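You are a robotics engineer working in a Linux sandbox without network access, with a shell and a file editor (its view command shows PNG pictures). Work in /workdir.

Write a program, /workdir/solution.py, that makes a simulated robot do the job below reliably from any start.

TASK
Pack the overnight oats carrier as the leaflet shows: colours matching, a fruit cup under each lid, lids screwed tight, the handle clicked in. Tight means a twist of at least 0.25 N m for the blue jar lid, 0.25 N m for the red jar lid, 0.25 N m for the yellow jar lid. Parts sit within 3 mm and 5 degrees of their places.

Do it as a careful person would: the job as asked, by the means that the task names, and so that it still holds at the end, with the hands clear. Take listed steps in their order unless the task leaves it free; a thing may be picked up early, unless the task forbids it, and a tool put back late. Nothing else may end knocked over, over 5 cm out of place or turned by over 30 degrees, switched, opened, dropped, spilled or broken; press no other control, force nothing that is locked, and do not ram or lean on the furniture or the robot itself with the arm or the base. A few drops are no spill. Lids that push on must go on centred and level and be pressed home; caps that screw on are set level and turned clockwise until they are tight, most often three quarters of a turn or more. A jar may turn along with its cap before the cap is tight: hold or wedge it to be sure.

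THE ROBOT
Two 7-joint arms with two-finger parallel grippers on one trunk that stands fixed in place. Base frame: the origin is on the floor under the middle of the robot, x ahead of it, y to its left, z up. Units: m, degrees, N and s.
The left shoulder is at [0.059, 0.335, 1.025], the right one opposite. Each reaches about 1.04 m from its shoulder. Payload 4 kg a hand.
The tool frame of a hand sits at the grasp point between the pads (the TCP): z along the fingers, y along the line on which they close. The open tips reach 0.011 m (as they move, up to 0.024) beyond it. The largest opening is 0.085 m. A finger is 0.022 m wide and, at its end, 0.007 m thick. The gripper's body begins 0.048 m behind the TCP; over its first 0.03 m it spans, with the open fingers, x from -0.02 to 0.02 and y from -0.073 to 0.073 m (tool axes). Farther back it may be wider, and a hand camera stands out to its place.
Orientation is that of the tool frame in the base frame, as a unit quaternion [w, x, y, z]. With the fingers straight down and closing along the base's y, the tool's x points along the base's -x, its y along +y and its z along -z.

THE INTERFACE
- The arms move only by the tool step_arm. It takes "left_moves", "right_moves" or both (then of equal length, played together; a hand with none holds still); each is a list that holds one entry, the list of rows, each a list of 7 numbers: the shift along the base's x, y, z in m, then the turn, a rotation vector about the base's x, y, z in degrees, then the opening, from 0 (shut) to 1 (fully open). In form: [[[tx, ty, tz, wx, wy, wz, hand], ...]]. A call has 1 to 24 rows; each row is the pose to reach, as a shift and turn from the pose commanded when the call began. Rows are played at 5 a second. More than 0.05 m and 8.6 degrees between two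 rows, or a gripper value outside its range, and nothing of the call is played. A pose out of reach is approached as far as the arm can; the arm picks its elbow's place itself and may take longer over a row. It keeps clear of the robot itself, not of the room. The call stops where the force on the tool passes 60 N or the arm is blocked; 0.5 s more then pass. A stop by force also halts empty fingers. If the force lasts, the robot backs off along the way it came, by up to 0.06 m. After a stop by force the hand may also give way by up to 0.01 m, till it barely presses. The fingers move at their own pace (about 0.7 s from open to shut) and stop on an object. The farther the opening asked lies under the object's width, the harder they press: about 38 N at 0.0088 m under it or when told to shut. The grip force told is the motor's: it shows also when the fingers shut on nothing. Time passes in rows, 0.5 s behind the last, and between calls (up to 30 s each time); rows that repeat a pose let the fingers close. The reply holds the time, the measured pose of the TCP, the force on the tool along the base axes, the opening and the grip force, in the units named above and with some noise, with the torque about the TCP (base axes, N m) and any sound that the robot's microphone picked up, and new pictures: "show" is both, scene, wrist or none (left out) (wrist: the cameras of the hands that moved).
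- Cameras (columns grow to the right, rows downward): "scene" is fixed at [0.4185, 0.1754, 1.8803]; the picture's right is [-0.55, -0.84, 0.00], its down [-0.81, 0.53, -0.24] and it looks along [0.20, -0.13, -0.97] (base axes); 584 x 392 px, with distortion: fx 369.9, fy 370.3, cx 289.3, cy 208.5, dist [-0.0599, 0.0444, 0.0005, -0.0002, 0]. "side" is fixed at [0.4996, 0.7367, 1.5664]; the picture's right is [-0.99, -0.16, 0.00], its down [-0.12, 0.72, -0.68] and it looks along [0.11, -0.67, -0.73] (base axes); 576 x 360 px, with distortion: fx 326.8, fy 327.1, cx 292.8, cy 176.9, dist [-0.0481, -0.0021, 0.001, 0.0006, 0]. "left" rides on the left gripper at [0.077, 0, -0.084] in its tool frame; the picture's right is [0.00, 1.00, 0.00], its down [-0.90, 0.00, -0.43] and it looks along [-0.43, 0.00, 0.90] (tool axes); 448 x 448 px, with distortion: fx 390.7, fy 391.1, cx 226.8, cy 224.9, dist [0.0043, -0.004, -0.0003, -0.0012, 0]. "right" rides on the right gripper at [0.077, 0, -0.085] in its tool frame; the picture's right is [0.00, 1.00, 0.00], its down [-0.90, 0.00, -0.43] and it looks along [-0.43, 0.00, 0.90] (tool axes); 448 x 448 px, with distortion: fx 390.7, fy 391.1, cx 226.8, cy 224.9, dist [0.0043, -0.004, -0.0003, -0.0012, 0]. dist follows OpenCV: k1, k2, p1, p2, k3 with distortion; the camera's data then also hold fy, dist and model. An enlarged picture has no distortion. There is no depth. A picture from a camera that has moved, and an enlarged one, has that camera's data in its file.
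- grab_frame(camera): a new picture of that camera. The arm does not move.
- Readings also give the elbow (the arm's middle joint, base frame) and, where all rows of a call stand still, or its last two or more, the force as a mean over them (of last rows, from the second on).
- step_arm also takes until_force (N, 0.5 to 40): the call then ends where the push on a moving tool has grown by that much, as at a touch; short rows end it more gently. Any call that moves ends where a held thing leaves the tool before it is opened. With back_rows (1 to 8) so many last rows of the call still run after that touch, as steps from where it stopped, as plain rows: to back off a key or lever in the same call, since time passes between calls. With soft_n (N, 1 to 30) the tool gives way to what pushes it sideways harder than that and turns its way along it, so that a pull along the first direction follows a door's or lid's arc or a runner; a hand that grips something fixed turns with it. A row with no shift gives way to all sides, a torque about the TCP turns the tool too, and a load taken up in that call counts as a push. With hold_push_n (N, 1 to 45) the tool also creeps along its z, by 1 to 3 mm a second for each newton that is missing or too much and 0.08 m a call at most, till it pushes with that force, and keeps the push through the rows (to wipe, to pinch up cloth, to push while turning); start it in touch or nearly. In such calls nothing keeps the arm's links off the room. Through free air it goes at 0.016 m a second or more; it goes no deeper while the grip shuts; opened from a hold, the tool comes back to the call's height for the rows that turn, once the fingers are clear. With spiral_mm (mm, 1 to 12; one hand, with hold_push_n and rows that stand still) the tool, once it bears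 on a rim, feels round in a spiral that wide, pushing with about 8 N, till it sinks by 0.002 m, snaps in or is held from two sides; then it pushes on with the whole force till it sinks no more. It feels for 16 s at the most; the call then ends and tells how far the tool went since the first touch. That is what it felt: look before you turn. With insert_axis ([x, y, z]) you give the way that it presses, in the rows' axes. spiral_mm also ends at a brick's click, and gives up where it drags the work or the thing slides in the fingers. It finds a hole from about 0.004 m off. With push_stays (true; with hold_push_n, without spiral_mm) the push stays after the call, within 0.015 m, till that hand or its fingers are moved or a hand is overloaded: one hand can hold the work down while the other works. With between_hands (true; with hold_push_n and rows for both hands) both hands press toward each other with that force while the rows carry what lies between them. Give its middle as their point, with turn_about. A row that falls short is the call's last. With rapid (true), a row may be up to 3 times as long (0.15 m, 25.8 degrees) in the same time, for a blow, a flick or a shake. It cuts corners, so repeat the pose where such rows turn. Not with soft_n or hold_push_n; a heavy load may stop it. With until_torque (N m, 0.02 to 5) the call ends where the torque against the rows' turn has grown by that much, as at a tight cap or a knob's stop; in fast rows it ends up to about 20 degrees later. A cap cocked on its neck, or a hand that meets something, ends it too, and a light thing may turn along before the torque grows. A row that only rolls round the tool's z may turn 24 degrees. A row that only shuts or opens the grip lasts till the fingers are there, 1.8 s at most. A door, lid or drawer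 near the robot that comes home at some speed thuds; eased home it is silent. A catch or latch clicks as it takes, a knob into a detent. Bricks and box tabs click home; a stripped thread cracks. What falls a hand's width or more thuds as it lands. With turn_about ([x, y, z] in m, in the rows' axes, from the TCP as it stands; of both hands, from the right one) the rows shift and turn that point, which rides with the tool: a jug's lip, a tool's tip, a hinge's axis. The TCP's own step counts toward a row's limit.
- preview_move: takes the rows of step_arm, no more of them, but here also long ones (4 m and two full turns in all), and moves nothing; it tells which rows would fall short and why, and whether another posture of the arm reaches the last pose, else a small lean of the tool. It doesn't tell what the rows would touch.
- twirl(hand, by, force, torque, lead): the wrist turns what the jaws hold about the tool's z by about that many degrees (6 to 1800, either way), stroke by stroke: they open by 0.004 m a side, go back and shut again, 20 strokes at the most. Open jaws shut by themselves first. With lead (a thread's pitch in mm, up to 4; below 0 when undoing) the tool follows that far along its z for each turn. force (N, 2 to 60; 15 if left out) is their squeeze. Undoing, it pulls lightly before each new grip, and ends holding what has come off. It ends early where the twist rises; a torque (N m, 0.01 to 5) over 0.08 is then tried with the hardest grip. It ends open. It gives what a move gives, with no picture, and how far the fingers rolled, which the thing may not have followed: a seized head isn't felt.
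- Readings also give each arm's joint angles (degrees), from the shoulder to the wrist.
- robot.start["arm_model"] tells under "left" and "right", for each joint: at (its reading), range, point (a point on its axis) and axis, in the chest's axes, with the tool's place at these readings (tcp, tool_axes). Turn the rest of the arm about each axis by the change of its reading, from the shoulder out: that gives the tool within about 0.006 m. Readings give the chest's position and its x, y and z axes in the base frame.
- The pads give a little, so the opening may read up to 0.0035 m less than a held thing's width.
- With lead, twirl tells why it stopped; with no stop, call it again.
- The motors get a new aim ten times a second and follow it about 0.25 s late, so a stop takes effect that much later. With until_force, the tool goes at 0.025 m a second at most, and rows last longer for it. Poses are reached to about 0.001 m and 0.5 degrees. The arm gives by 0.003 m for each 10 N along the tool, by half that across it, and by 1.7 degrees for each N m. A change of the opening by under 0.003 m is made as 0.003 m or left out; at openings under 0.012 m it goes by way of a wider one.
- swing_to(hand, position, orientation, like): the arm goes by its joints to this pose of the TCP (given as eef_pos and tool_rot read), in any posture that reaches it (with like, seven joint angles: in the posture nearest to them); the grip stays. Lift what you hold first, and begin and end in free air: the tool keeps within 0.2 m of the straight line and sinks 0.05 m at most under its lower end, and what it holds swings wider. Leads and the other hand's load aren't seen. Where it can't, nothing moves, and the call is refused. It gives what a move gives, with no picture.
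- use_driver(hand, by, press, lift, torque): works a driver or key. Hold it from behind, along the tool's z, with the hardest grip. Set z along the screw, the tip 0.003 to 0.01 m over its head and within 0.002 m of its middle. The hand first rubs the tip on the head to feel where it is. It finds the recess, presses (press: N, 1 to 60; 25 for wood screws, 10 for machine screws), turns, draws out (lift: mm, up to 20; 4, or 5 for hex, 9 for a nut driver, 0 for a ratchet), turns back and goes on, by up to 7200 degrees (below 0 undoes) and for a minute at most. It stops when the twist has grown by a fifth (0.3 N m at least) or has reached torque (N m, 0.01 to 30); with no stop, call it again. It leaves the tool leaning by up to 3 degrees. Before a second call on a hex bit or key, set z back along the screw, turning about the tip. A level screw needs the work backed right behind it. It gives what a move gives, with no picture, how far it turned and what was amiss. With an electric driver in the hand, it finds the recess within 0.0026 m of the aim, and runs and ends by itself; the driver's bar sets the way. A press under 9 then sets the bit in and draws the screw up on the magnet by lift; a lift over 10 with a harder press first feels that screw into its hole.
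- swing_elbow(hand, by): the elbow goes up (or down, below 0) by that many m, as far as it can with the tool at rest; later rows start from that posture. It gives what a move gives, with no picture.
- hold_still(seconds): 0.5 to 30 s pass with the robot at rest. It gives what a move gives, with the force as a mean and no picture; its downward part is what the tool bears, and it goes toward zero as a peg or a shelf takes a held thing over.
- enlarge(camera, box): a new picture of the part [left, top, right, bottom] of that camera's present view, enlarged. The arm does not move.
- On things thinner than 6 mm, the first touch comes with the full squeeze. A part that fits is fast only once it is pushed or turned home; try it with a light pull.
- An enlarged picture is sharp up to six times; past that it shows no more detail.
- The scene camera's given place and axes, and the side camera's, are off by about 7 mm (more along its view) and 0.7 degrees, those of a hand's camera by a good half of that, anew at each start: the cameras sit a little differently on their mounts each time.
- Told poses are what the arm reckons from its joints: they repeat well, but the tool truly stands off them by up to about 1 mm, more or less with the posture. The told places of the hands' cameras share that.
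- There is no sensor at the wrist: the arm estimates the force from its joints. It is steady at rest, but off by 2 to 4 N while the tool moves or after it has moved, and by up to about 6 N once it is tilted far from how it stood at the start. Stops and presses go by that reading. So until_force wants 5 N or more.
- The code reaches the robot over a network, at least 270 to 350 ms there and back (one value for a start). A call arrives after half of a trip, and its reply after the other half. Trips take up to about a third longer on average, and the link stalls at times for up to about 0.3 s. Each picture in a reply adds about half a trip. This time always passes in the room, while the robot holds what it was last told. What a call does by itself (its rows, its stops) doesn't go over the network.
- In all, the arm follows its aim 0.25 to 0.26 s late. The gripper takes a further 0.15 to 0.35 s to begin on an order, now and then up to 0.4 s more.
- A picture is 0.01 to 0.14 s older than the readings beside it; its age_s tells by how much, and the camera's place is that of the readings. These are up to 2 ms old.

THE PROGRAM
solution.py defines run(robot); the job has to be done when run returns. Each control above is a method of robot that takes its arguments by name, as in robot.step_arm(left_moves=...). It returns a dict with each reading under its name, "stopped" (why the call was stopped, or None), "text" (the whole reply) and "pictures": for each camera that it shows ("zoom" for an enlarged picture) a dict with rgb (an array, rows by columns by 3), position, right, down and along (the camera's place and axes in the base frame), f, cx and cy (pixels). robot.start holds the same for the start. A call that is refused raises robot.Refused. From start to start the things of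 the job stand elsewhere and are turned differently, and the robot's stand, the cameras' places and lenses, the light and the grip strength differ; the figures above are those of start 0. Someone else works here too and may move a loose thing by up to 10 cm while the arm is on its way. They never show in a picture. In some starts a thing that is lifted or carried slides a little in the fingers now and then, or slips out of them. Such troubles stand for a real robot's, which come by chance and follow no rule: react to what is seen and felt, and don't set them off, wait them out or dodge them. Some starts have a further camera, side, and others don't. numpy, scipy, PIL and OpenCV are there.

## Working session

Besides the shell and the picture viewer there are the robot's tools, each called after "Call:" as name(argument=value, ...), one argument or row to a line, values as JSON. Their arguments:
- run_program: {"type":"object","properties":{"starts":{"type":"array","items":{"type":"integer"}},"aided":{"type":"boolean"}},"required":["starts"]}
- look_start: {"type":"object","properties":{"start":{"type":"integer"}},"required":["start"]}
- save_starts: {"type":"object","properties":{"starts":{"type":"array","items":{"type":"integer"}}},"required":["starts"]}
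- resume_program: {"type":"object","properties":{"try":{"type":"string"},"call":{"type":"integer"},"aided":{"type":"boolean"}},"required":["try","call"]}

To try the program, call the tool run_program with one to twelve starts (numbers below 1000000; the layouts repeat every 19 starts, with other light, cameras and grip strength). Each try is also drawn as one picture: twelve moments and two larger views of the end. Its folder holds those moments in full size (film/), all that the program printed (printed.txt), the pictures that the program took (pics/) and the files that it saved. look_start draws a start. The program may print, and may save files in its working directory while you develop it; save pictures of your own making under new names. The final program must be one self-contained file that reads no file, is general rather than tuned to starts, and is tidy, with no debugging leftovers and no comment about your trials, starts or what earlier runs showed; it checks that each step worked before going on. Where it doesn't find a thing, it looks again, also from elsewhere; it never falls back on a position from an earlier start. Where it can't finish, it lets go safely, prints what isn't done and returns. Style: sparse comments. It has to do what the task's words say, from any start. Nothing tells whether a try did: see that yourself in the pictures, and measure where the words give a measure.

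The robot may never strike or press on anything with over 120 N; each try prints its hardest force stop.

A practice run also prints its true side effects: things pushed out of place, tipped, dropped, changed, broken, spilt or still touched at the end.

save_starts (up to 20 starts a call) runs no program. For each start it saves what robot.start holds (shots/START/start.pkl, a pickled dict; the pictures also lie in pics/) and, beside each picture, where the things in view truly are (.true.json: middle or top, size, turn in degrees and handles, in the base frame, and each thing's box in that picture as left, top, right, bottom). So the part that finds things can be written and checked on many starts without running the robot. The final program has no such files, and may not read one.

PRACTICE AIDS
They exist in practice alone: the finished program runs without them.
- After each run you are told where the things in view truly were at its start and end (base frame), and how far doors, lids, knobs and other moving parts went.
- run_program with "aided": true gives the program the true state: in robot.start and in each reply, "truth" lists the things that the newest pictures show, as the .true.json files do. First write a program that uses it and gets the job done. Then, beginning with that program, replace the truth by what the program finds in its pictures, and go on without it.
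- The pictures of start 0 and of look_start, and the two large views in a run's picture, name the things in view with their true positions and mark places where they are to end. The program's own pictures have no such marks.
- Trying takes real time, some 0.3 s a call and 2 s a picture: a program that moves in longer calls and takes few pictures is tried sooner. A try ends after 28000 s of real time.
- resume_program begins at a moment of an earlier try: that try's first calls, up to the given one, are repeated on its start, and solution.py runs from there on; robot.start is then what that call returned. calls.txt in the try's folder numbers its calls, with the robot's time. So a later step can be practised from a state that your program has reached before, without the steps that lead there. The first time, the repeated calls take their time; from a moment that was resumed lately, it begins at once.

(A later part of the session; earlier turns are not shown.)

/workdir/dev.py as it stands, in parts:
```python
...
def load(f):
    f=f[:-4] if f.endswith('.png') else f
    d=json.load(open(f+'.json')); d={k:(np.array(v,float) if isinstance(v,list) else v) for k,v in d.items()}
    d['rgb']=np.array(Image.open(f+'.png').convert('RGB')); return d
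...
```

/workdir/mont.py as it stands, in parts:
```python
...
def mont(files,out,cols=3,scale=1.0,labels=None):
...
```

```bash
cd /workdir && cat src/a_base.py src/b_vision.py
```

```text
"""Pack the overnight oats carrier: jars, fruit cups, lids, ice packs, spoons, handle.

The hand cameras are calibrated on the carrier, and parts are located by fitting their outlines.
A planner picks grasps that suit both ends of a move, setting a part down on the way where it
has to be stood up or passed to the other hand. Poses are 4x4 matrices; units are m and degrees.
"""
import itertools

import cv2
import numpy as np
from scipy.optimize import least_squares
from scipy.spatial.transform import Rotation

HANDS = ('left', 'right')
X, Y, Z = np.eye(3)
MM = 0.001


# ---------------------------------------------------------------- geometry

def norm(v):
    return np.linalg.norm(v, axis=-1)


def unit(v):
    v = np.asarray(v, float)
    return v / np.maximum(norm(v), 1e-12)[..., None]


def dot(a, b):
    return np.sum(a * b, axis=-1)


def rot(axis, degrees):
    return Rotation.from_rotvec(np.multiply.outer(degrees, unit(axis)), degrees=True).as_matrix()


def rotvec(R):
    return Rotation.from_matrix(R).as_rotvec(degrees=True)


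def pose(R=np.eye(3), p=(0, 0, 0)):
    R, p = np.asarray(R, float), np.asarray(p, float)
    T = np.zeros(np.broadcast_shapes(R.shape[:-2], p.shape[:-1]) + (4, 4))
    T[..., :3, :3], T[..., :3, 3], T[..., 3, 3] = R, p, 1
    return T


def inv(T):
    return np.linalg.inv(T)


def place(T, points):
    return points @ np.swapaxes(T[..., :3, :3], -1, -2) + T[..., None, :3, 3]


def shifted(T, by):
    return pose(T[..., :3, :3], T[..., :3, 3] + by)


def nudged(T, twist):
    """T shifted by twist[:3] and turned about its own origin by twist[3:] (radians)."""
    return pose(Rotation.from_rotvec(twist[3:]).as_matrix() @ T[:3, :3], T[:3, 3] + twist[:3])


def angle(a, b):
    return np.degrees(np.arccos(np.clip(dot(unit(a), unit(b)), -1, 1)))


def apart(A, B):
    return norm(A[:3, 3] - B[:3, 3]), norm(rotvec(A[:3, :3] @ B[:3, :3].T))


def heading(v):
    return np.degrees(np.arctan2(v[..., 1], v[..., 0]))


def wrap(degrees, period=360):
    return (degrees + period / 2) % period - period / 2


def turned_onto(T, a, b):
    """T turned about its origin, by the least angle, so that direction a becomes b."""
    return pose(rot(np.cross(a, b) + 1e-12 * X, angle(a, b)) @ T[:3, :3], T[:3, 3])


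class Solids:
    """Boxes, each cut by a cylinder round its own z: rows of (pose, half sizes, radius)."""

    def __init__(self, rows):
        self.rows = list(rows)
        self.frames = np.array([r[0] for r in self.rows]).reshape(-1, 4, 4)
        self.half = np.array([r[1] for r in self.rows], float).reshape(-1, 3)
        self.radius = np.array([r[2] for r in self.rows], float)

    def __add__(self, other):
        return Solids(self.rows + other.rows)

    def at(self, T):
        return Solids((T @ frame, half, radius) for frame, half, radius in self.rows)

    def local(self, points, pick=slice(None)):
        frames = self.frames[pick]
        return (points - frames[:, None, :3, 3]) @ frames[:, :3, :3]

    def distances(self, points, pick=slice(None)):
        p = self.local(points, pick)
        x, y, z = np.moveaxis(np.abs(p) - self.half[pick, None], -1, 0)

        def join(a, b):
            return np.hypot(np.maximum(a, 0), np.maximum(b, 0)) + np.minimum(np.maximum(a, b), 0)
        flat = np.maximum(join(x, y), np.hypot(p[..., 0], p[..., 1]) - self.radius[pick, None])
        return join(flat, z)

    def clearance(self, balls, most=0.03):
        """Free gap of each set of balls (..., n, xyzr), counted up to most."""
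        flat = balls.reshape(-1, 4)
        gaps = np.full(len(flat), float(most))
        extent = (np.abs(self.frames[:, :3, :3]) @ self.half[..., None])[..., 0] + most
        low, high = flat[:, :3] - flat[:, 3:], flat[:, :3] + flat[:, 3:]
        start, end = self.frames[:, :3, 3] - extent, self.frames[:, :3, 3] + extent
        for i in np.flatnonzero(np.all((start < high.max(0)) & (end > low.min(0)), axis=1)):
            near = np.flatnonzero(low[:, 2] < end[i, 2])
            near = near[np.all((low[near] < end[i]) & (high[near] > start[i]), axis=1)]
            gaps[near] = np.minimum(gaps[near], self.distances(flat[near, :3], [i])[0] - flat[near, 3])
        return gaps.reshape(balls.shape[:-1]).min(-1)

    def hide(self, eye, points, slack=1.2 * MM):
        """Which points lie behind a solid, seen from eye."""
        if not self.rows or not len(points):
            return np.zeros(len(points), bool)
        o = self.local(eye[None])
        d = self.local(points) - o
        length = norm(d)
        d = d / length[..., None] + 1e-9
        half = self.half[:, None] - 0.2 * MM
        a, b = (-half - o) / d, (half - o) / d
        enter, leave = np.minimum(a, b).max(-1), np.maximum(a, b).min(-1)
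        dd, od = dot(d[..., :2], d[..., :2]), dot(o[..., :2], d[..., :2])
        root = od ** 2 - dd * (dot(o[..., :2], o[..., :2]) - (self.radius[:, None] - 0.2 * MM) ** 2)
        span = np.sqrt(np.maximum(root, 0))
        enter = np.maximum(enter, (-od - span) / dd)
        leave = np.minimum(leave, (-od + span) / dd)
        return np.any((root > 0) & (enter < leave) & (enter > 0) & (enter < length - slack), axis=0)


def block(half, centre=(0, 0, 0), radius=9.0, R=np.eye(3)):
    return pose(R, centre), half, radius


def post(radius, z0, z1, x=0.0, y=0.0):
    return block((radius, radius, (z1 - z0) / 2), (x, y, (z0 + z1) / 2), radius)


# ---------------------------------------------------------------- outlines and their fit to pictures

PLAIN, RED, BLUE, YELLOW, CYAN, GREY, LIGHT, DARK = range(8)
COLOURS = {'blue': BLUE, 'red': RED, 'yellow': YELLOW}
# Columns of an edge table: point, tangent, normals of both faces, outward direction, tint, crease flag.
POINT, TANGENT, FACE_A, FACE_B, OUT = (slice(i, i + 3) for i in range(0, 15, 3))
TINT, CREASE = 15, 16


def rounded(hx, hy, r, x=0.0, y=0.0, n=5):
    """Corners of a rounded rectangle, anticlockwise."""
    corners = []
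    for k, (sx, sy) in enumerate(((1, 1), (-1, 1), (-1, -1), (1, -1))):
        a = np.radians(90 * k + np.linspace(0, 90, n + 1))
        corners += list(np.c_[x + sx * (hx - r) + r * np.cos(a), y + sy * (hy - r) + r * np.sin(a)])
    return np.array(corners)


def box(hx, hy, x=0.0, y=0.0):
    return np.array([(x + hx, y + hy), (x - hx, y + hy), (x - hx, y - hy), (x + hx, y - hy)])


def oval(rx, ry=None, x=0.0, y=0.0, n=40):
    a = np.linspace(0, 2 * np.pi, n, endpoint=False)
    return np.c_[x + rx * np.cos(a), y + (ry or rx) * np.sin(a)]


def edge_rows(*columns):
    n = len(columns[0])
    return np.hstack([np.broadcast_to(c, (n, 3 if i < 5 else 1)) for i, c in enumerate(columns)])


def wall_normals(shape):
    sides = np.c_[np.roll(shape, -1, 0) - shape, np.zeros(len(shape))]
    return sides, unit(np.cross(sides, Z))


def rim(shape, z, up, tint, crease=False, hollow=False, painted=False, step=2.5 * MM):
    """The edge where a prism's wall meets its top (up 1) or bottom (up -1)."""
    sides, normals = wall_normals(shape)
    counts = np.maximum(1, np.round(norm(sides) / step)).astype(int)
    i = np.repeat(np.arange(len(shape)), counts)
    t = np.concatenate([(np.arange(c) + 0.5) / c for c in counts])[:, None]
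    wall = normals[i] * (-1 if hollow else 1)
    points = np.c_[shape, np.full(len(shape), z)][i] + sides[i] * t
    if painted:
        return edge_rows(points, unit(sides[i]), wall, 0 * Z, up * Z, tint, 0)
    return edge_rows(points, unit(sides[i]), wall, up * Z, wall + up * Z, tint, crease)


def flanks(shape, z0, z1, tint, crease=False, step=2.5 * MM):
    """The upright edges of a prism."""
    after = wall_normals(shape)[1]
    before = np.roll(after, 1, 0)
    n = max(2, round((z1 - z0) / step))
    return np.vstack([edge_rows(np.c_[shape, np.full(len(shape), z)], Z, before, after, before + after, tint, crease)
                      for z in z0 + (z1 - z0) * (np.arange(n) + 0.5) / n])


def prism(shape, z0, z1, tint, crease=False):
    return np.vstack([rim(shape, z0, -1, tint), rim(shape, z1, 1, tint, crease), flanks(shape, z0, z1, tint)])


def moved_edges(T, edges):
    out = edges.copy()
    out[:, :15] = (edges[:, :15].reshape(-1, 5, 3) @ T[:3, :3].T).reshape(-1, 15)
    out[:, POINT] += T[:3, 3]
    return out


def ramp(value, low, high):
    return np.clip((value - low) / (high - low), 0, 1)


class View:
    """An enlarged picture from a hand camera, with how much each pixel looks like each tint."""

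    def __init__(self, picture, arm):
        self.arm, self.tool = arm, arm.pose
        self.told = pose(np.column_stack([picture[k] for k in ('right', 'down', 'along')]), picture['position'])
        self.f, self.centre = picture['f'], np.array([picture['cx'], picture['cy']])
        self.rgb = cv2.GaussianBlur(picture['rgb'].astype(np.float32), (0, 0), 0.7)
        self.size = np.array(self.rgb.shape[1::-1])
        red, green, blue = np.moveaxis(np.log(cv2.GaussianBlur(self.rgb, (0, 0), 0.6) + 15), -1, 0)
        u, v = red - green, blue - green
        yellow = -v - 1.7 * u
        wood = (u > 0) & (u < 0.35) & (v < -0.08) & (v > -0.6)
        if wood.mean() > 0.05:
            yellow -= np.clip(np.percentile(yellow[wood], 65), -0.15, 0.2)
        self.tints = np.array([0 * u, ramp(u + 0.3 * np.minimum(v, 0), 0.35, 0.6), ramp(v - 0.3 * u, 0.22, 0.42),
                               ramp(np.minimum(yellow, -v - 0.2), 0.12, 0.32), ramp(-u - np.maximum(v, 0), 0.15, 0.3),
                               ramp(v - u, -0.26, -0.14)])
        self.gap = arm.gap
        self.recalibrate()

    def recalibrate(self):
        self.pose = self.told @ self.arm.mount
        self.eye = self.pose[:3, 3]
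        self.clear = np.ones(self.size[::-1], np.uint8)
        balls = moved_balls(self.tool, gripper_balls(self.gap))
        for centre, depth, radius in zip(*self.project(balls[:, :3]), balls[:, 3]):
            if depth > 0.045:
                cv2.circle(self.clear, tuple(centre.astype(int)), int(self.f * (radius * 1.1 + 1.5 * MM) / depth), 0, -1)

    def project(self, points, camera=None):
        camera = self.pose if camera is None else camera
        c = (points - camera[:3, 3]) @ camera[:3, :3]
        return c[..., :2] / np.maximum(c[..., 2:], 1e-3) * self.f + self.centre, c[..., 2]

    def on_level(self, pixel, z):
        ray = self.pose[:3, :3] @ np.r_[(pixel - self.centre) / self.f, 1]
        return self.eye + ray * (z - self.eye[2]) / ray[2]

    def shows(self, points, border=4):
        pixels, depth = self.project(points)
        inside = np.all((pixels > border) & (pixels < self.size - 1 - border), axis=-1) & (depth > 0.03)
        column, row = np.clip(pixels, 0, self.size - 1).astype(int).T
        return inside & (self.clear[row, column] > 0)

    def visible(self, edges, solids):
        """The edges that this view should show."""
        sight = unit(self.eye - edges[:, POINT])
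        a, b = dot(sight, edges[:, FACE_A]), dot(sight, edges[:, FACE_B])
        crease = (a > 0.1) & (b > 0.1) & (edges[:, CREASE] > 0)
        painted = ~edges[:, FACE_B].any(axis=1)
        edges = edges.copy()
        edges[crease, TINT] = PLAIN
        edges = edges[np.where(painted, a > 0.2, (a > 0) != (b > 0)) | crease]
        edges = edges[self.shows(edges[:, POINT])]
        return edges[~solids.hide(self.eye, edges[:, POINT])]

    def match(self, edges, reach):
        """Search across each edge; gives normals, found pixels, weights and m per pixel."""
        pixels, depth = self.project(edges[:, POINT])
        tangent = unit(self.project(edges[:, POINT] + MM * edges[:, TANGENT])[0] - pixels)
        normal = tangent[:, ::-1] * [1, -1]
        normal *= np.where(dot(self.project(edges[:, POINT] + MM * edges[:, OUT])[0] - pixels, normal) < 0, -1, 1)[:, None]
        scale = np.median(depth) / self.f
        span = int(np.clip(reach / scale, 3, 70))
        steps = np.arange(-span - 3, span + 4)
        grid = (pixels[:, None] + normal[:, None] * steps[:, None]).astype(np.float32)

        def sample(image):
            return sum(cv2.remap(image, (grid + k * tangent[:, None]).astype(np.float32), None, cv2.INTER_LINEAR,
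                                 borderMode=cv2.BORDER_REPLICATE) for k in (-1.5, 0, 1.5)) / 3
        profile = sample(self.rgb)
        change = (profile[:, 4:-2] - profile[:, 2:-4]) / 2
        slope = norm(change)
        tint = edges[:, TINT].astype(int)
        fall = np.ones_like(slope)
        for t in np.unique(tint):
            if t in (LIGHT, DARK):
                fall[tint == t] = change[tint == t].sum(-1) * (1 if t == DARK else -1) > 0
            elif t != PLAIN:
                p = sample(self.tints[t])[tint == t]
                fall[tint == t] = (p[:, :-6] + p[:, 1:-5] - p[:, 5:-1] - p[:, 6:]) / 2
        peak = np.zeros_like(slope, bool)
        peak[:, 1:-1] = (slope[:, 1:-1] >= slope[:, :-2]) & (slope[:, 1:-1] > slope[:, 2:])
        free = cv2.remap(self.clear, grid[:, 3:-3], None, cv2.INTER_NEAREST) > 0
        score = (peak & free & (fall > 0.3) & (slope > 3.5)) * np.minimum(fall, 0.7) * np.sqrt(slope)
        score = score * np.exp(-0.7 * (steps[3:-3] / span) ** 2)
        best, row = np.clip(score.argmax(1), 1, 2 * span - 1), np.arange(len(edges))
        a, b, c = slope[row, best - 1], slope[row, best], slope[row, best + 1]
        offset = best - span + np.clip(0.5 * (a - c) / np.minimum(a - 2 * b + c, -1e-6), -1, 1)
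        weight = (score[row, best] > 0) * np.where((tint == PLAIN) | (tint >= LIGHT), np.minimum(b / 20, 0.6), 1)
        return normal, pixels + normal * offset[:, None], weight, scale


class Fit:
    """A fitted pose with, for each view, how many coloured and plain edges were due and found."""

    def __init__(self, T, counts):
        self.pose, self.counts = T, np.array(counts, float).reshape(-1, 4)
        self.due, self.found, plain_due, plain_found = self.counts.sum(0)
        self.share = self.found / (self.due + 5)
        self.score = (self.found + plain_found) / (self.due + plain_due + 10)


def fit_outline(shape, T, views, others, reaches, spread=(0.03, 0.03, 0.03, 30, 30, 30), axes=np.eye(3)):
    """Move T till the shape's edges lie on the pictures'; spread holds it near T along axes."""
    start, frame = T, np.kron(np.eye(2), axes.T)
    stiffness = frame.T @ np.diag(np.r_[spread[:3], np.radians(spread[3:])] ** -2.0) @ frame
    counts = []
    for reach in reaches:
        solids, seen = others + shape.sight_blocks.at(T), []
        for view in views:
            edges = view.visible(moved_edges(T, shape.edges), solids)
            coloured = (edges[:, TINT] > PLAIN) & (edges[:, TINT] < LIGHT)
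            if reach > 3.5 * MM:
                edges, coloured = edges[coloured], coloured[coloured]
            seen.append((view, place(inv(T), edges[:, POINT]), coloured, *view.match(edges, reach)) if len(edges) else None)
        for _ in range(4):
            H, counts = stiffness.copy(), []
            g = stiffness @ np.r_[start[:3, 3] - T[:3, 3], np.radians(rotvec(start[:3, :3] @ T[:3, :3].T))]
            for entry in seen:
                if entry is None:
                    counts.append((0, 0, 0, 0))
                    continue
                view, local, coloured, normal, found, weight, scale = entry
                points = place(T, local)
                pixels, depth = view.project(points)
                error = dot(found - pixels, normal) * scale
                along = np.c_[normal, -dot(normal, pixels - view.centre) / view.f] @ view.pose[:3, :3].T
                along *= (view.f * scale / np.maximum(depth, 0.02))[:, None]
                J = np.c_[along, np.cross(points - T[:3, 3], along)]
                w = weight / (1 + (error / max(reach / 3, 0.7 * scale)) ** 2) ** 2
                w *= 20 / max(len(w), 60) / (0.1 * MM + 0.3 * scale) ** 2
                H += J.T @ (J * w[:, None])
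                g += J.T @ (w * error)
                hit = (weight > 0) & (np.abs(error) < 0.6 * MM + 0.9 * scale)
                counts.append((coloured.sum(), hit[coloured].sum(), (~coloured).sum(), hit[~coloured].sum()))
            T = nudged(T, np.linalg.solve(H, g))
    return Fit(T, counts)
```

```bash
cd /workdir && cat src/c_arm.py shapefit.py t1.py dev.py mont.py
```

```text
# ---------------------------------------------------------------- arms

UPPER_ARM, FOREARM, WRIST_TO_TCP = 0.4208, 0.3143, 0.3095
MAX_GAP = 0.0853
DOWN = np.diag([1.0, -1.0, -1.0])
CAMERA = pose([[0, -0.9026, -0.4305], [1, 0, 0], [0, -0.4305, 0.9026]], [0.0768, 0, -0.085])
REST_JOINTS = [-20, 8, 0, 100, 0, 72, 20]


def tip_reach(gap):
    """How far the finger tips stand beyond the TCP at this opening."""
    return min(0.024, np.sqrt(0.05715 ** 2 - (gap / 2 - 0.005) ** 2) - 0.032)


def gripper_balls(gap):
    """The hand as balls (x, y, z, radius) in the tool frame."""
    g, tip = gap / 2 / MM, tip_reach(gap) / MM
    finger = [(x, g + 3.7, tip - back, 3.7) for x in (-7.6, 0, 7.6) for back in (3.5, 9.5, 15.5, 21.5, 27.5, 34)]
    finger += [(x, g + 7.5, tip - back, 5) for x in (-3, 3) for back in (11, 18, 25, 32)]
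    finger += [(x, g + y, tip - back, 8) for x in (-7, 7) for y, back in ((8, 44), (16, 49), (24, 51))]
    for t in np.linspace(0.2, 1, 5):
        finger += [(x, (g + 24) * (1 - t) + (54 + g / 6) * t, (tip - 51) * (1 - t) - (60 + g / 1.8) * t, 9) for x in (-8, 8)]
    for t in (0.3, 0.6):
        finger += [(x, (g + 8) * (1 - t) + 13 * t, (tip - 44) * (1 - t) - 75 * t, 8) for x in (-11.5, 11.5)]
    body = [(x, y, -58, 10) for x in (-9, 9) for y in (-14, 0, 14)]
    body += [(0, y, -82, 21) for y in (-42, -21, 0, 21, 42)]
    body += [(0, 0, -back, r) for back, r in ((122, 42), (150, 42), (190, 45), (230, 48), (270, 52), (310, 58))]
    body += [(79, 0, -99, 22), (53, 0, -113, 10)]
    body += [(-43, y, -back, 17) for y in (-13, 13) for back in (92, 110)]
    body += [(62, y, -150, 21) for y in (-32, 0, 32)]
    return np.array(finger + [(x, -y, z, r) for x, y, z, r in finger] + body) * MM


def moved_balls(T, balls):
    centres = place(T, balls[:, :3])
    return np.concatenate([centres, np.broadcast_to(balls[:, 3:], centres.shape[:-1] + (1,))], axis=-1)


def wrist_of(T):
    return T[..., :3, 3] - WRIST_TO_TCP * T[..., :3, 2]


def yaw_and_lean(R):
    """Split a tool orientation into a turn about the vertical and a lean that turns with it."""
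    q = Rotation.from_matrix(R @ DOWN).as_quat()
    yaw = wrap(2 * np.degrees(np.arctan2(q[2], q[3])))
    return yaw, rotvec(rot(Z, -yaw) @ R @ DOWN)


def blend(A, B, extra_turn=0, step=0.02):
    """Poses from A to B with the wrist on a straight line; a level load stays level."""
    (yaw_a, lean_a), (yaw_b, lean_b) = yaw_and_lean(A[:3, :3]), yaw_and_lean(B[:3, :3])
    turn = wrap(yaw_b - yaw_a) + extra_turn
    n = int(max(norm(A[:3, 3] - B[:3, 3]) / step, (abs(turn) + norm(lean_b - lean_a)) / (step * 300))) + 1
    t = np.linspace(0, 1, n + 1)[:, None]
    leans = Rotation.from_rotvec(lean_a * (1 - t) + lean_b * t, degrees=True).as_matrix()
    R = rot(Z, yaw_a + turn * t[:, 0]) @ leans @ DOWN
    return pose(R, wrist_of(A) * (1 - t) + wrist_of(B) * t + WRIST_TO_TCP * R[:, :, 2])


def aim_camera(target, direction, distance, roll):
    """Tool poses whose camera looks at target; roll is the heading of the picture's top."""
    along = unit(direction)
    top = rot(Z, roll) @ X
    down = -unit(top - along * dot(top, along)[..., None])
    R = np.stack(np.broadcast_arrays(np.cross(down, along), down, along), axis=-1)
    return pose(R, target - along * distance) @ inv(CAMERA)


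class Arm:
    """One arm: its reach, its readings and its basic moves."""

    def __init__(self, robot, name):
        self.robot, self.name = robot, name
        self.reading = robot.start
        self.shoulder = np.add(robot.start['chest position'], robot.start['arm_model'][name]['point'][0]) + 0.1284 * Z
        self.side = np.sign(self.shoulder[1])
        self.rest = pose(DOWN, self.shoulder + [0.33, 0.12 * self.side, 0.03])
        self.opening = 1.0
        self.mount = np.eye(4)

    def read(self, key):
        return np.array(self.reading[f'{self.name}_{key}'], float)

    @property
    def pose(self):
        return pose(Rotation.from_quat(np.roll(self.read('tool_rot'), -1)).as_matrix(), self.read('eef_pos'))

    @property
    def gap(self):
        return float(self.read('finger_gap'))

    def posture(self, T):
        """Shoulder to wrist distance and the three wrist joints, with the elbow up."""
        x, z = T[..., :3, 0], T[..., :3, 2]
        line = wrist_of(T) - self.shoulder
        reach, line = norm(line), unit(line)
        side = unit(np.cross(Z, line))
        c = np.clip((FOREARM ** 2 + reach ** 2 - UPPER_ARM ** 2) / (2 * FOREARM * reach), -1, 1)[..., None]
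        fore = c * line - np.sqrt(1 - c ** 2) * np.cross(line, side)
        hinge = unit(np.cross(fore, z))
        twist = np.degrees(np.arctan2(dot(z, side), dot(z, np.cross(side, fore))))
        roll = np.degrees(np.arctan2(dot(x, hinge), dot(x, np.cross(z, hinge))))
        return reach, twist, angle(fore, z), roll

    def strain(self, T):
        """0 in an easy posture, 1 at the edge of what the arm should be asked to do."""
        reach, twist, bend, roll = self.posture(T)
        return np.max([0 * reach, (reach - 0.64) / 0.085, (0.40 - reach) / 0.10, (np.abs(twist) - 60) / 45,
                       (35 - bend) / 20, (bend - 90) / 22, (np.abs(roll) - 110) / 48], axis=0)

    def call(self, control, **options):
        reply = getattr(self.robot, control)(**options)
        self.reading = {**self.reading, **reply}
        return reply

    def play(self, poses, **options):
        """One step_arm call through the poses; tells why it stopped, if it did."""
        now = self.pose
        rows = [[*(T[:3, 3] - now[:3, 3]), *rotvec(T[:3, :3] @ now[:3, :3].T), self.opening] for T in poses]
        return self.call('step_arm', **{f'{self.name}_moves': [np.array(rows).tolist()]}, **options)['stopped']

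    def follow(self, path, speed=0.04, **options):
        """Run along a path, easing in and out; speed is in m a row."""
        path = np.concatenate([self.pose[None], path])
        shifts = np.diff(path[:, :3, 3], axis=0)
        turns = rotvec(path[1:, :3, :3] @ np.swapaxes(path[:-1, :3, :3], 1, 2))
        way = np.r_[0, np.cumsum(np.maximum(np.maximum(norm(shifts) / speed, norm(turns) / 7.5), 1e-6))]
        steps = np.ones(int(way[-1] + 1.6))
        steps[[0, -1]] = 0.7 if len(steps) > 2 else 1
        poses = []
        for u in np.interp(np.cumsum(steps) / steps.sum() * way[-1], way, np.arange(len(way))):
            i = min(int(u), len(shifts) - 1)
            poses.append(nudged(path[i], np.r_[shifts[i], np.radians(turns[i])] * (u - i)))
        for first in range(0, len(poses), 21):
            stopped = self.play(poses[first:first + 21], **options)
            if stopped or apart(self.pose, poses[first:first + 21][-1])[0] > 0.01:
                return stopped or 'fell short'
        return None

    def line(self, T, speed=0.02, **options):
        return self.follow(T[None], speed, **options)

    def settle(self, T, within=0.25 * MM):
        for _ in range(3):
            shift, turn = apart(self.pose, T)
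            if shift > within or turn > 0.3:
                self.line(T)

    def grip(self, gap):
        self.opening = float(np.clip(gap / MAX_GAP, 0, 1))
        self.play([self.pose] * 3)

    def swing_home(self):
        self.call('swing_to', hand=self.name, position=self.rest[:3, 3].tolist(), like=REST_JOINTS,
                  orientation=np.roll(Rotation.from_matrix(self.rest[:3, :3]).as_quat(), 1).tolist())


import pickle,sys
exec(''.join(open(f'src/{n}.py').read() for n in('a_base','b_vision','c_arm')))
from mont import mont
class FA:
    def __init__(s): s.mount=np.eye(4)
class Sh:
    def __init__(s,e,b): s.edges=e; s.sight_blocks=Solids(b)
def views_of(run,arms=None):
    D=pickle.load(open(f'runs/{run}/log.pkl','rb')); arms=arms or {h:FA() for h in HANDS}; V=[]
    for l in D['log']:
        a=arms[l['hand']]; a.pose=l['tool']; a.gap=l['gap']; v=View(l['pic'],a); v.tag=l['tag']; v.hand=l['hand']; V.append(v)
    return V,arms,D['truth']
def draw(v,shape,T,others=Solids([]),im=None,k=2):
    im=cv2.resize(v.rgb.astype(np.uint8),None,fx=k,fy=k,interpolation=cv2.INTER_CUBIC) if im is None else im
    e=v.visible(moved_edges(T,shape.edges),others+shape.sight_blocks.at(T))
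    if len(e):
        n,f,w,s=v.match(e,.0015); p=v.project(e[:,POINT])[0]
        for a,b,c in zip(p,f,w): cv2.circle(im,tuple(((a+.5)*k).astype(int)),1,(0,255,0) if c>0 and norm(a-b)*s<.0006+.9*s else (255,0,255),-1)
    return im
def carrier(p):
    p={k:v*MM for k,v in p.items()}; E=[];B=[]; S=9
    def walls(hx,hy,x,y,z,t,w):
        E.extend([rim(box(hx+w,hy+w,x,y),z,1,t,step=hx/5),rim(box(hx+w,hy+w,x,y),p['fl'],-1,t,step=hx/5),rim(box(hx,hy,x,y),z,1,t,hollow=True,step=hx/5),rim(box(hx,hy,x,y),p['fl'],-1,t,hollow=True,step=hx/5)])
        for s in(1,-1): B.extend([block((w/2,hy+w,z/2),(x+s*(hx+w/2),y,z/2)),block((hx+w,w/2,z/2),(x,y+s*(hy+w/2),z/2))])
    def tube(r,ri,x,y,z,t):
        E.extend([rim(oval(r,r,x,y,24),z,1,t,step=S),rim(oval(r,r,x,y,24),p['fl'],-1,t,step=S),flanks(oval(r,r,x,y,24),p['fl'],z,t,step=(z-p['fl'])/6),rim(oval(ri,ri,x,y,24),z,1,LIGHT,crease=True,hollow=True,step=S)]); B.append(post(r,0,z,x,y))
    for t,k in((BLUE,1),(RED,0),(YELLOW,-1)):
        walls(p['ph'],p['ph'],p['px'],k*p['pitch'],p['pz'],t,p['w']); tube(p['tr'],p['ti'],p['tx'],k*p['pitch'],p['tz'],t)
    for k in(1,-1):
        walls(p['sa'],p['sb'],p['sx'],k*p['sy'],p['sz'],LIGHT,p['w']); tube(p['hr'],p['hi'],p['hx'],k*p['hy'],p['hz'],LIGHT)
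    E.append(rim(box(p['a'],p['b']),p['fl'],1,DARK,step=p['a']/8)); E.append(rim(box(p['a'],p['b']),0,-1,DARK,step=p['a']/8))
    return Sh(np.vstack(E),B)
def joint(build,P,free,sets,reaches,calib=True,dof=range(6),perview=0):
    "sets: list of [views, T]; fits shape params, poses and camera mounts"
    dof=list(dof)
    for reach in reaches:
        sh=build(P); M=[]; arms=[]
        for si,(V,T) in enumerate(sets):
            for v in V:
                if v.arm not in arms: arms.append(v.arm)
                e=np.c_[moved_edges(T,sh.edges),np.arange(len(sh.edges))]
                e=v.visible(e,sh.sight_blocks.at(T))
                if reach>.0035: e=e[(e[:,TINT]>0)&(e[:,TINT]<LIGHT)]
                if len(e)<5: continue
                n,f,w,s=v.match(e,reach); k=w>0
                M.append((si,v,e[k,-1].astype(int),n[k],f[k],w[k],s))
        nf=len(free); na=6*len(arms)*calib; nd=len(dof)
        def unpack(x):
            Q=dict(P); Q.update({k:P[k]+d for k,d in zip(free,x)})
            mounts={a:a.mount@nudged(np.eye(4),x[nf+6*i:nf+6*i+6]*MM) if calib else a.mount for i,a in enumerate(arms)}
            Ts=[]
            for i,(V,T) in enumerate(sets):
                tw=np.zeros(6); tw[dof]=x[nf+na+nd*i:nf+na+nd*i+nd]*MM; Ts.append(nudged(T,tw))
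            return Q,mounts,Ts
        cache={}
        def res(x,split=False):
            Q,mounts,Ts=unpack(x); key=x[:nf].tobytes()
            if key not in cache: cache[key]=build(Q).edges[:,POINT] if nf else sh.edges[:,POINT]
            pts=cache[key]; assert len(pts)==len(sh.edges); out=[]
            pv=x[nf+na+nd*len(sets):].reshape(-1,3)
            for j,(si,v,i,n,f,w,s) in enumerate(M):
                out.append(np.sqrt(w)*dot(v.project(place(Ts[si],pts[i])+(pv[j]*MM if perview else 0),v.told@mounts[v.arm])[0]-f,n)*s/MM)
            if split: return out
            return np.concatenate(out+[x[:nf+na+nd*len(sets)]*.02,pv.ravel()*perview])
        r=least_squares(res,np.zeros(nf+na+nd*len(sets)+3*len(M)*(perview>0)),loss='soft_l1',f_scale=max(reach/MM/8,.15),max_nfev=8,diff_step=None)
        P,mounts,Ts=unpack(r.x)
        for a in arms: a.mount=mounts[a]
        for S,T in zip(sets,Ts):
            S[1]=T
            for v in S[0]: v.recalibrate()
    return P,[round(float(np.median(np.abs(o))),2) for o in res(r.x,True)],r.x[nf+na+nd*len(sets):].reshape(-1,3)
CP=dict(fl=4,ph=26.25,px=-25,pitch=78,pz=24,w=3,tr=10.5,ti=6.7,tx=21,tz=34,sa=10.2,sb=36.2,sx=51,sy=48,sz=24,hr=10.3,hi=6.3,hx=-1.5,hy=121,hz=28,a=70,b=138)
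from shapefit import *
sets=[];AR={}
for s,y0 in((0,-.05),(10,.1),(15,.05),(2,0)):
    V,arms,tr=views_of(f'007_start{s}'); V=[v for v in V if v.tag=='cal']; AR[s]=arms
    S=[[V,pose(np.eye(3),(.661,y0,.754))]]
    P,r,_=joint(carrier,CP,[],S,(.008,.005,.003,.0015)); sets+=S
    print(s,r,S[0][1][:3,3].round(4),rotvec(S[0][1][:3,:3]).round(2),[(np.round(a.mount[:3,3]/MM,1),rotvec(a.mount[:3,:3]).round(2)) for a in arms.values()])
P,r,pv=joint(carrier,CP,[k for k in CP if k not in('pitch',)],sets,(.003,.002,.0012),perview=1)
print({k:round(float(v),2) for k,v in P.items()},r); print(pv.round(1).T)
for V,T in sets: print(T[:3,3].round(4),rotvec(T[:3,:3]).round(2))
pickle.dump({s:{h:a.mount for h,a in arms.items()} for s,arms in AR.items()},open('mounts.pkl','wb'))
mont([draw(sets[i][0][j],carrier(P),sets[i][1]) for i,j in((0,0),(1,1),(2,7),(3,2))],'v/a.png',2)
import json,glob,pickle,numpy as np,cv2
from PIL import Image, ImageDraw
from mont import mont
def load(f):
    f=f[:-4] if f.endswith('.png') else f
    d=json.load(open(f+'.json')); d={k:(np.array(v,float) if isinstance(v,list) else v) for k,v in d.items()}
    d['rgb']=np.array(Image.open(f+'.png').convert('RGB')); return d
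def Rc(p): return np.array([p['right'],p['down'],p['along']],float)
def proj(p,X):
    X=np.asarray(X,float); c=(X-p['position'])@Rc(p).T
    x=c[...,0]/c[...,2]; y=c[...,1]/c[...,2]
    if 'dist' in p:
        k1,k2,p1,p2,k3=p['dist']; r=x*x+y*y; g=1+k1*r+k2*r*r+k3*r**3
        x,y=x*g+2*p1*x*y+p2*(r+2*x*x),y*g+p1*(r+2*y*y)+2*p2*x*y
    return np.stack([x*p['f']+p['cx'],y*p.get('fy',p['f'])+p['cy']],-1)
def ray(p,uv):
    K=np.array([[p['f'],0,p['cx']],[0,p.get('fy',p['f']),p['cy']],[0,0,1]])
    n=cv2.undistortPoints(np.array(uv,float).reshape(-1,1,2),K,np.array(p.get('dist',np.zeros(5)),float)).reshape(-1,2)
    d=np.c_[n,np.ones(len(n))]@Rc(p); return d/np.linalg.norm(d,axis=1)[:,None]
def onz(p,uv,z):
    d=ray(p,uv); return p['position']+d*((z-p['position'][2])/d[:,2])[:,None]
def tri(obs):
    A=np.zeros((3,3));b=np.zeros(3)
    for p,uv in obs:
        d=ray(p,uv)[0];M=np.eye(3)-np.outer(d,d);A+=M;b+=M@p['position']
    return np.linalg.solve(A,b)
def ortho(p,z,xr,yr,res):
    xs=np.arange(xr[1],xr[0],-res); ys=np.arange(yr[1],yr[0],-res)
    X,Y=np.meshgrid(xs,ys,indexing='ij'); uv=proj(p,np.stack([X,Y,np.full_like(X,z)],-1)).astype(np.float32)
    return cv2.remap(p['rgb'],uv[...,0],uv[...,1],cv2.INTER_CUBIC)
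import sys
from PIL import Image, ImageDraw
def mont(files,out,cols=3,scale=1.0,labels=None):
    ims=[Image.open(f).convert('RGB') if isinstance(f,str) else Image.fromarray(f) for f in files]
    ims=[i.resize((int(i.width*scale),int(i.height*scale)),Image.LANCZOS) for i in ims]
    w=max(i.width for i in ims);h=max(i.height for i in ims)
    rows=(len(ims)+cols-1)//cols
    M=Image.new('RGB',(w*cols,h*rows))
    d=ImageDraw.Draw(M)
    for k,i in enumerate(ims):
        M.paste(i,((k%cols)*w,(k//cols)*h))
        l=labels[k] if labels else (files[k][-28:] if isinstance(files[k],str) else str(k))
        d.text(((k%cols)*w+2,(k//cols)*h+2),l,fill=(255,0,255))
    M.save(out)
if __name__=='__main__':
    mont(sys.argv[4:],sys.argv[1],int(sys.argv[2]),float(sys.argv[3]))
```

View /workdir/start0/pics/000_scene.png

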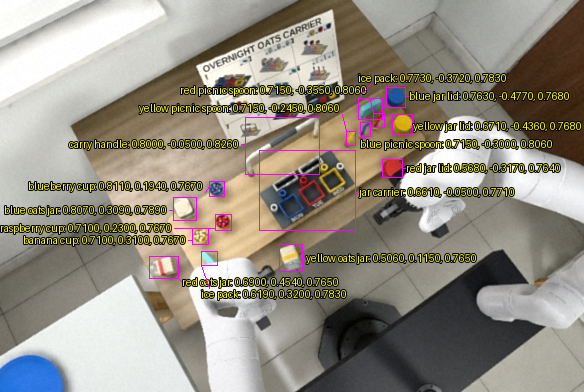

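```bash
cd /workdir && sed -n '/^def run/,$p' solution.py | head -80; ls runs/007_start0 runs/008_start0 v; ls shots/0 shots/0/pics; cat shots/0/pics/000_scene.true.json | head -c 5000
```

```text
def run(robot):
    sys.stdout=open('out.txt','w',buffering=1)
    t0=time.time(); log=[]; rng=np.random.default_rng(1)
    A={h:Arm(robot,h) for h in HANDS}
    tr=robot.start['truth']
    y0=[t for t in tr if t['name']=='carry handle'][0]['centre'][1]
    S=Solids([block((.6,1,.045),(1.05,0,.77)),block((.03,.15,.1),(.8,y0,.81)),block((.03,.1,.06),(.715,y0-.25,.81)),block((.2,.3,.2),(1.1,y0,.85)),block((.5,.3,.2),(.25,y0+.9,.72))])
    B=gripper_balls(MAX_GAP)
    def go(a,T):
        for up in (0,.05,.1):
          for ex in (0,360,-360):
            p=np.concatenate([blend(a.pose,shifted(a.pose,up*Z-up*X/2)),blend(shifted(a.pose,up*Z-up*X/2),shifted(T,up*Z-up*X/2),ex),blend(shifted(T,up*Z-up*X/2),T)])
            if a.strain(p).max()<1.15 and S.clearance(moved_balls(p,B)).min()>.005:
                s=a.follow(p[1:]); print(a.name,s,np.round(apart(a.pose,T),4),np.round(a.posture(T),2),a.read('joint angles'),round(time.time()-t0,1),a.reading['time'])
                return True
        print('no path'); return False
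    def shot(a,tag,box=[0,0,448,448]):
        r=a.call('enlarge',camera=a.name,box=box)
        log.append(dict(tag=tag,hand=a.name,pic=r['pictures']['zoom'],tool=a.pose,gap=a.gap,truth=r.get('truth')))
    def best(a,target,tilt,az,dist):
        out=[]
        for da in (0,20,-20,40,-40,60,-60,90,-90):
            rolls=np.arange(-180,180,15.)
            T=aim_camera(np.array(target),rot(Z,az+da)@rot(Y,-tilt)@-Z,dist,rolls); s=a.strain(T)
            s=s+(S.clearance(moved_balls(T,B))<.012)*9+.004*angle(T[:,:3,2],-Z)
            i=np.argmin(s)
            if s[i]<1: return T[i]
    for a in A.values(): a.swing_home()
    for a in A.values():
        for t in tr:
            c=t['centre']; n=t['name']
            if 'carrier' in n or n in('red picnic spoon','yellow picnic spoon'): continue
            if (c[1]>y0)!=(a.side>0): continue
            views=[(10,0),(45,90),(45,-90)] if 'oats' in n or 'spoon' in n or 'handle' in n else [(35,90),(25,-60)]
            if 'spoon' in n or 'handle' in n: views.append((50,0))
            for tilt,az in views:
                T=best(a,c,tilt,az,.36 if 'handle' in n else .25)
                if T is None: print('none',n,tilt,az); continue
                w=200 if 'handle' in n else 90
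                if go(a,T): shot(a,n,[224-w,224-w,224+w,224+w])
        go(a,a.rest)
    pickle.dump(dict(log=log,truth=robot.start['truth']),open('log.pkl','wb'))
runs/007_start0:
calls.txt
film
film.png
log.pkl
out.txt
pics
printed.txt
solution.py

runs/008_start0:
calls.txt
film
film.png
log.pkl
out.txt
pics
printed.txt
solution.py

v:
a.png
b.png
c.png
shots/0:
pics
start.pkl

shots/0/pics:
000_left.json
000_left.png
000_left.true.json
000_right.json
000_right.png
000_right.true.json
000_scene.json
000_scene.png
000_scene.true.json
000_side.json
000_side.png
000_side.true.json
{"time_s": 0.0, "things": [{"name": "blue oats jar", "centre": [0.807, 0.309, 0.789], "size": [0.051, 0.051, 0.07], "yaw": 173.0, "tilt": 0, "foot_top_z": [0.754, 0.824], "box": [173, 197, 196, 220]}, {"name": "blueberry cup", "centre": [0.811, 0.194, 0.767], "size": [0.045, 0.045, 0.026], "yaw": -117.0, "tilt": 0, "foot_top_z": [0.754, 0.78], "box": [209, 181, 224, 196]}, {"name": "blue picnic spoon", "centre": [0.715, -0.3, 0.806], "size": [0.024, 0.012, 0.104], "yaw": -90.0, "tilt": 0, "foot_top_z": [0.754, 0.858], "box": [360, 122, 370, 136]}, {"name": "red oats jar", "centre": [0.69, 0.454, 0.765], "size": [0.051, 0.051, 0.07], "yaw": -105.0, "tilt": 89, "foot_top_z": [0.739, 0.791], "box": [149, 256, 178, 278]}, {"name": "raspberry cup", "centre": [0.71, 0.23, 0.767], "size": [0.045, 0.045, 0.026], "yaw": -90.0, "tilt": 0, "foot_top_z": [0.754, 0.78], "box": [215, 214, 231, 230]}, {"name": "red picnic spoon", "centre": [0.715, -0.355, 0.806], "size": [0.024, 0.012, 0.104], "yaw": -90.0, "tilt": 0, "foot_top_z": [0.754, 0.858], "box": [373, 113, 384, 127]}, {"name": "yellow oats jar", "centre": [0.506, 0.115, 0.765], "size": [0.051, 0.051, 0.07], "yaw": -170.0, "tilt": 90, "foot_top_z": [0.739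, 0.79], "box": [279, 244, 302, 271]}, {"name": "banana cup", "centre": [0.71, 0.31, 0.767], "size": [0.045, 0.045, 0.026], "yaw": -90.0, "tilt": 0, "foot_top_z": [0.754, 0.78], "box": [192, 228, 208, 244]}, {"name": "yellow picnic spoon", "centre": [0.715, -0.245, 0.806], "size": [0.024, 0.012, 0.104], "yaw": -90.0, "tilt": 0, "foot_top_z": [0.754, 0.858], "box": [346, 131, 355, 145]}, {"name": "ice pack", "centre": [0.773, -0.372, 0.783], "size": [0.07, 0.018, 0.058], "yaw": -93.0, "tilt": 0, "foot_top_z": [0.754, 0.812], "box": [358, 98, 382, 119]}, {"name": "ice pack", "centre": [0.619, 0.32, 0.783], "size": [0.07, 0.018, 0.058], "yaw": 10.0, "tilt": 0, "foot_top_z": [0.754, 0.812], "box": [201, 251, 217, 265]}, {"name": "blue jar lid", "centre": [0.763, -0.477, 0.768], "size": [0.057, 0.057, 0.029], "yaw": -92.0, "tilt": 0, "foot_top_z": [0.754, 0.783], "box": [386, 87, 405, 107]}, {"name": "red jar lid", "centre": [0.568, -0.317, 0.764], "size": [0.057, 0.057, 0.029], "yaw": 73.0, "tilt": 23, "foot_top_z": [0.737, 0.792], "box": [382, 159, 402, 177]}, {"name": "yellow jar lid", "centre": [0.671, -0.436, 0.768], "size": [0.057, 0.057, 0.029], "yaw": 120.0, "tilt": 0, "foot_top_z": [0.754, 0.783], "box": [392, 114, 412, 134]}, {"name": "carry handle", "centre": [0.8, -0.05, 0.826], "size": [0.263, 0.02, 0.145], "yaw": -90.0, "tilt": 0, "foot_top_z": [0.754, 0.899], "box": [245, 117, 319, 174]}, {"name": "jar carrier", "centre": [0.661, -0.05, 0.771], "size": [0.276, 0.14, 0.034], "yaw": -90.0, "tilt": 0, "foot_top_z": [0.754, 0.788], "box": [259, 150, 355, 230]}]}
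```

```bash
cd /workdir && cat > t2.py <<'E'
import pickle,sys
from mont import mont
D=pickle.load(open(f'runs/{sys.argv[1]}/log.pkl','rb'))
L=[l for l in D['log'] if any(k in l['tag'] for k in sys.argv[2].split(','))]
print(len(L),[l['tag'] for l in L])
mont([l['pic']['rgb'] for l in L],'v/a.png',int(sys.argv[3]),float(sys.argv[4]),[l['tag'] for l in L])
E
python3 t2.py 008_start0 oats,cup,lid,ice,spoon,handle 6 0.6; python3 - <<'E'
import pickle
from mont import mont
D=pickle.load(open('runs/007_start0/log.pkl','rb'))
mont([l['pic']['rgb'] for l in D['log']],'v/b.png',4,0.9,[l['tag']+l['hand'] for l in D['log']])
E
```

```text
33 ['blue oats jar', 'blue oats jar', 'blue oats jar', 'blueberry cup', 'blueberry cup', 'red oats jar', 'red oats jar', 'red oats jar', 'raspberry cup', 'raspberry cup', 'yellow oats jar', 'yellow oats jar', 'yellow oats jar', 'banana cup', 'banana cup', 'ice pack', 'ice pack', 'blue picnic spoon', 'blue picnic spoon', 'blue picnic spoon', 'blue picnic spoon', 'ice pack', 'ice pack', 'blue jar lid', 'blue jar lid', 'red jar lid', 'red jar lid', 'yellow jar lid', 'yellow jar lid', 'carry handle', 'carry handle', 'carry handle', 'carry handle']
```

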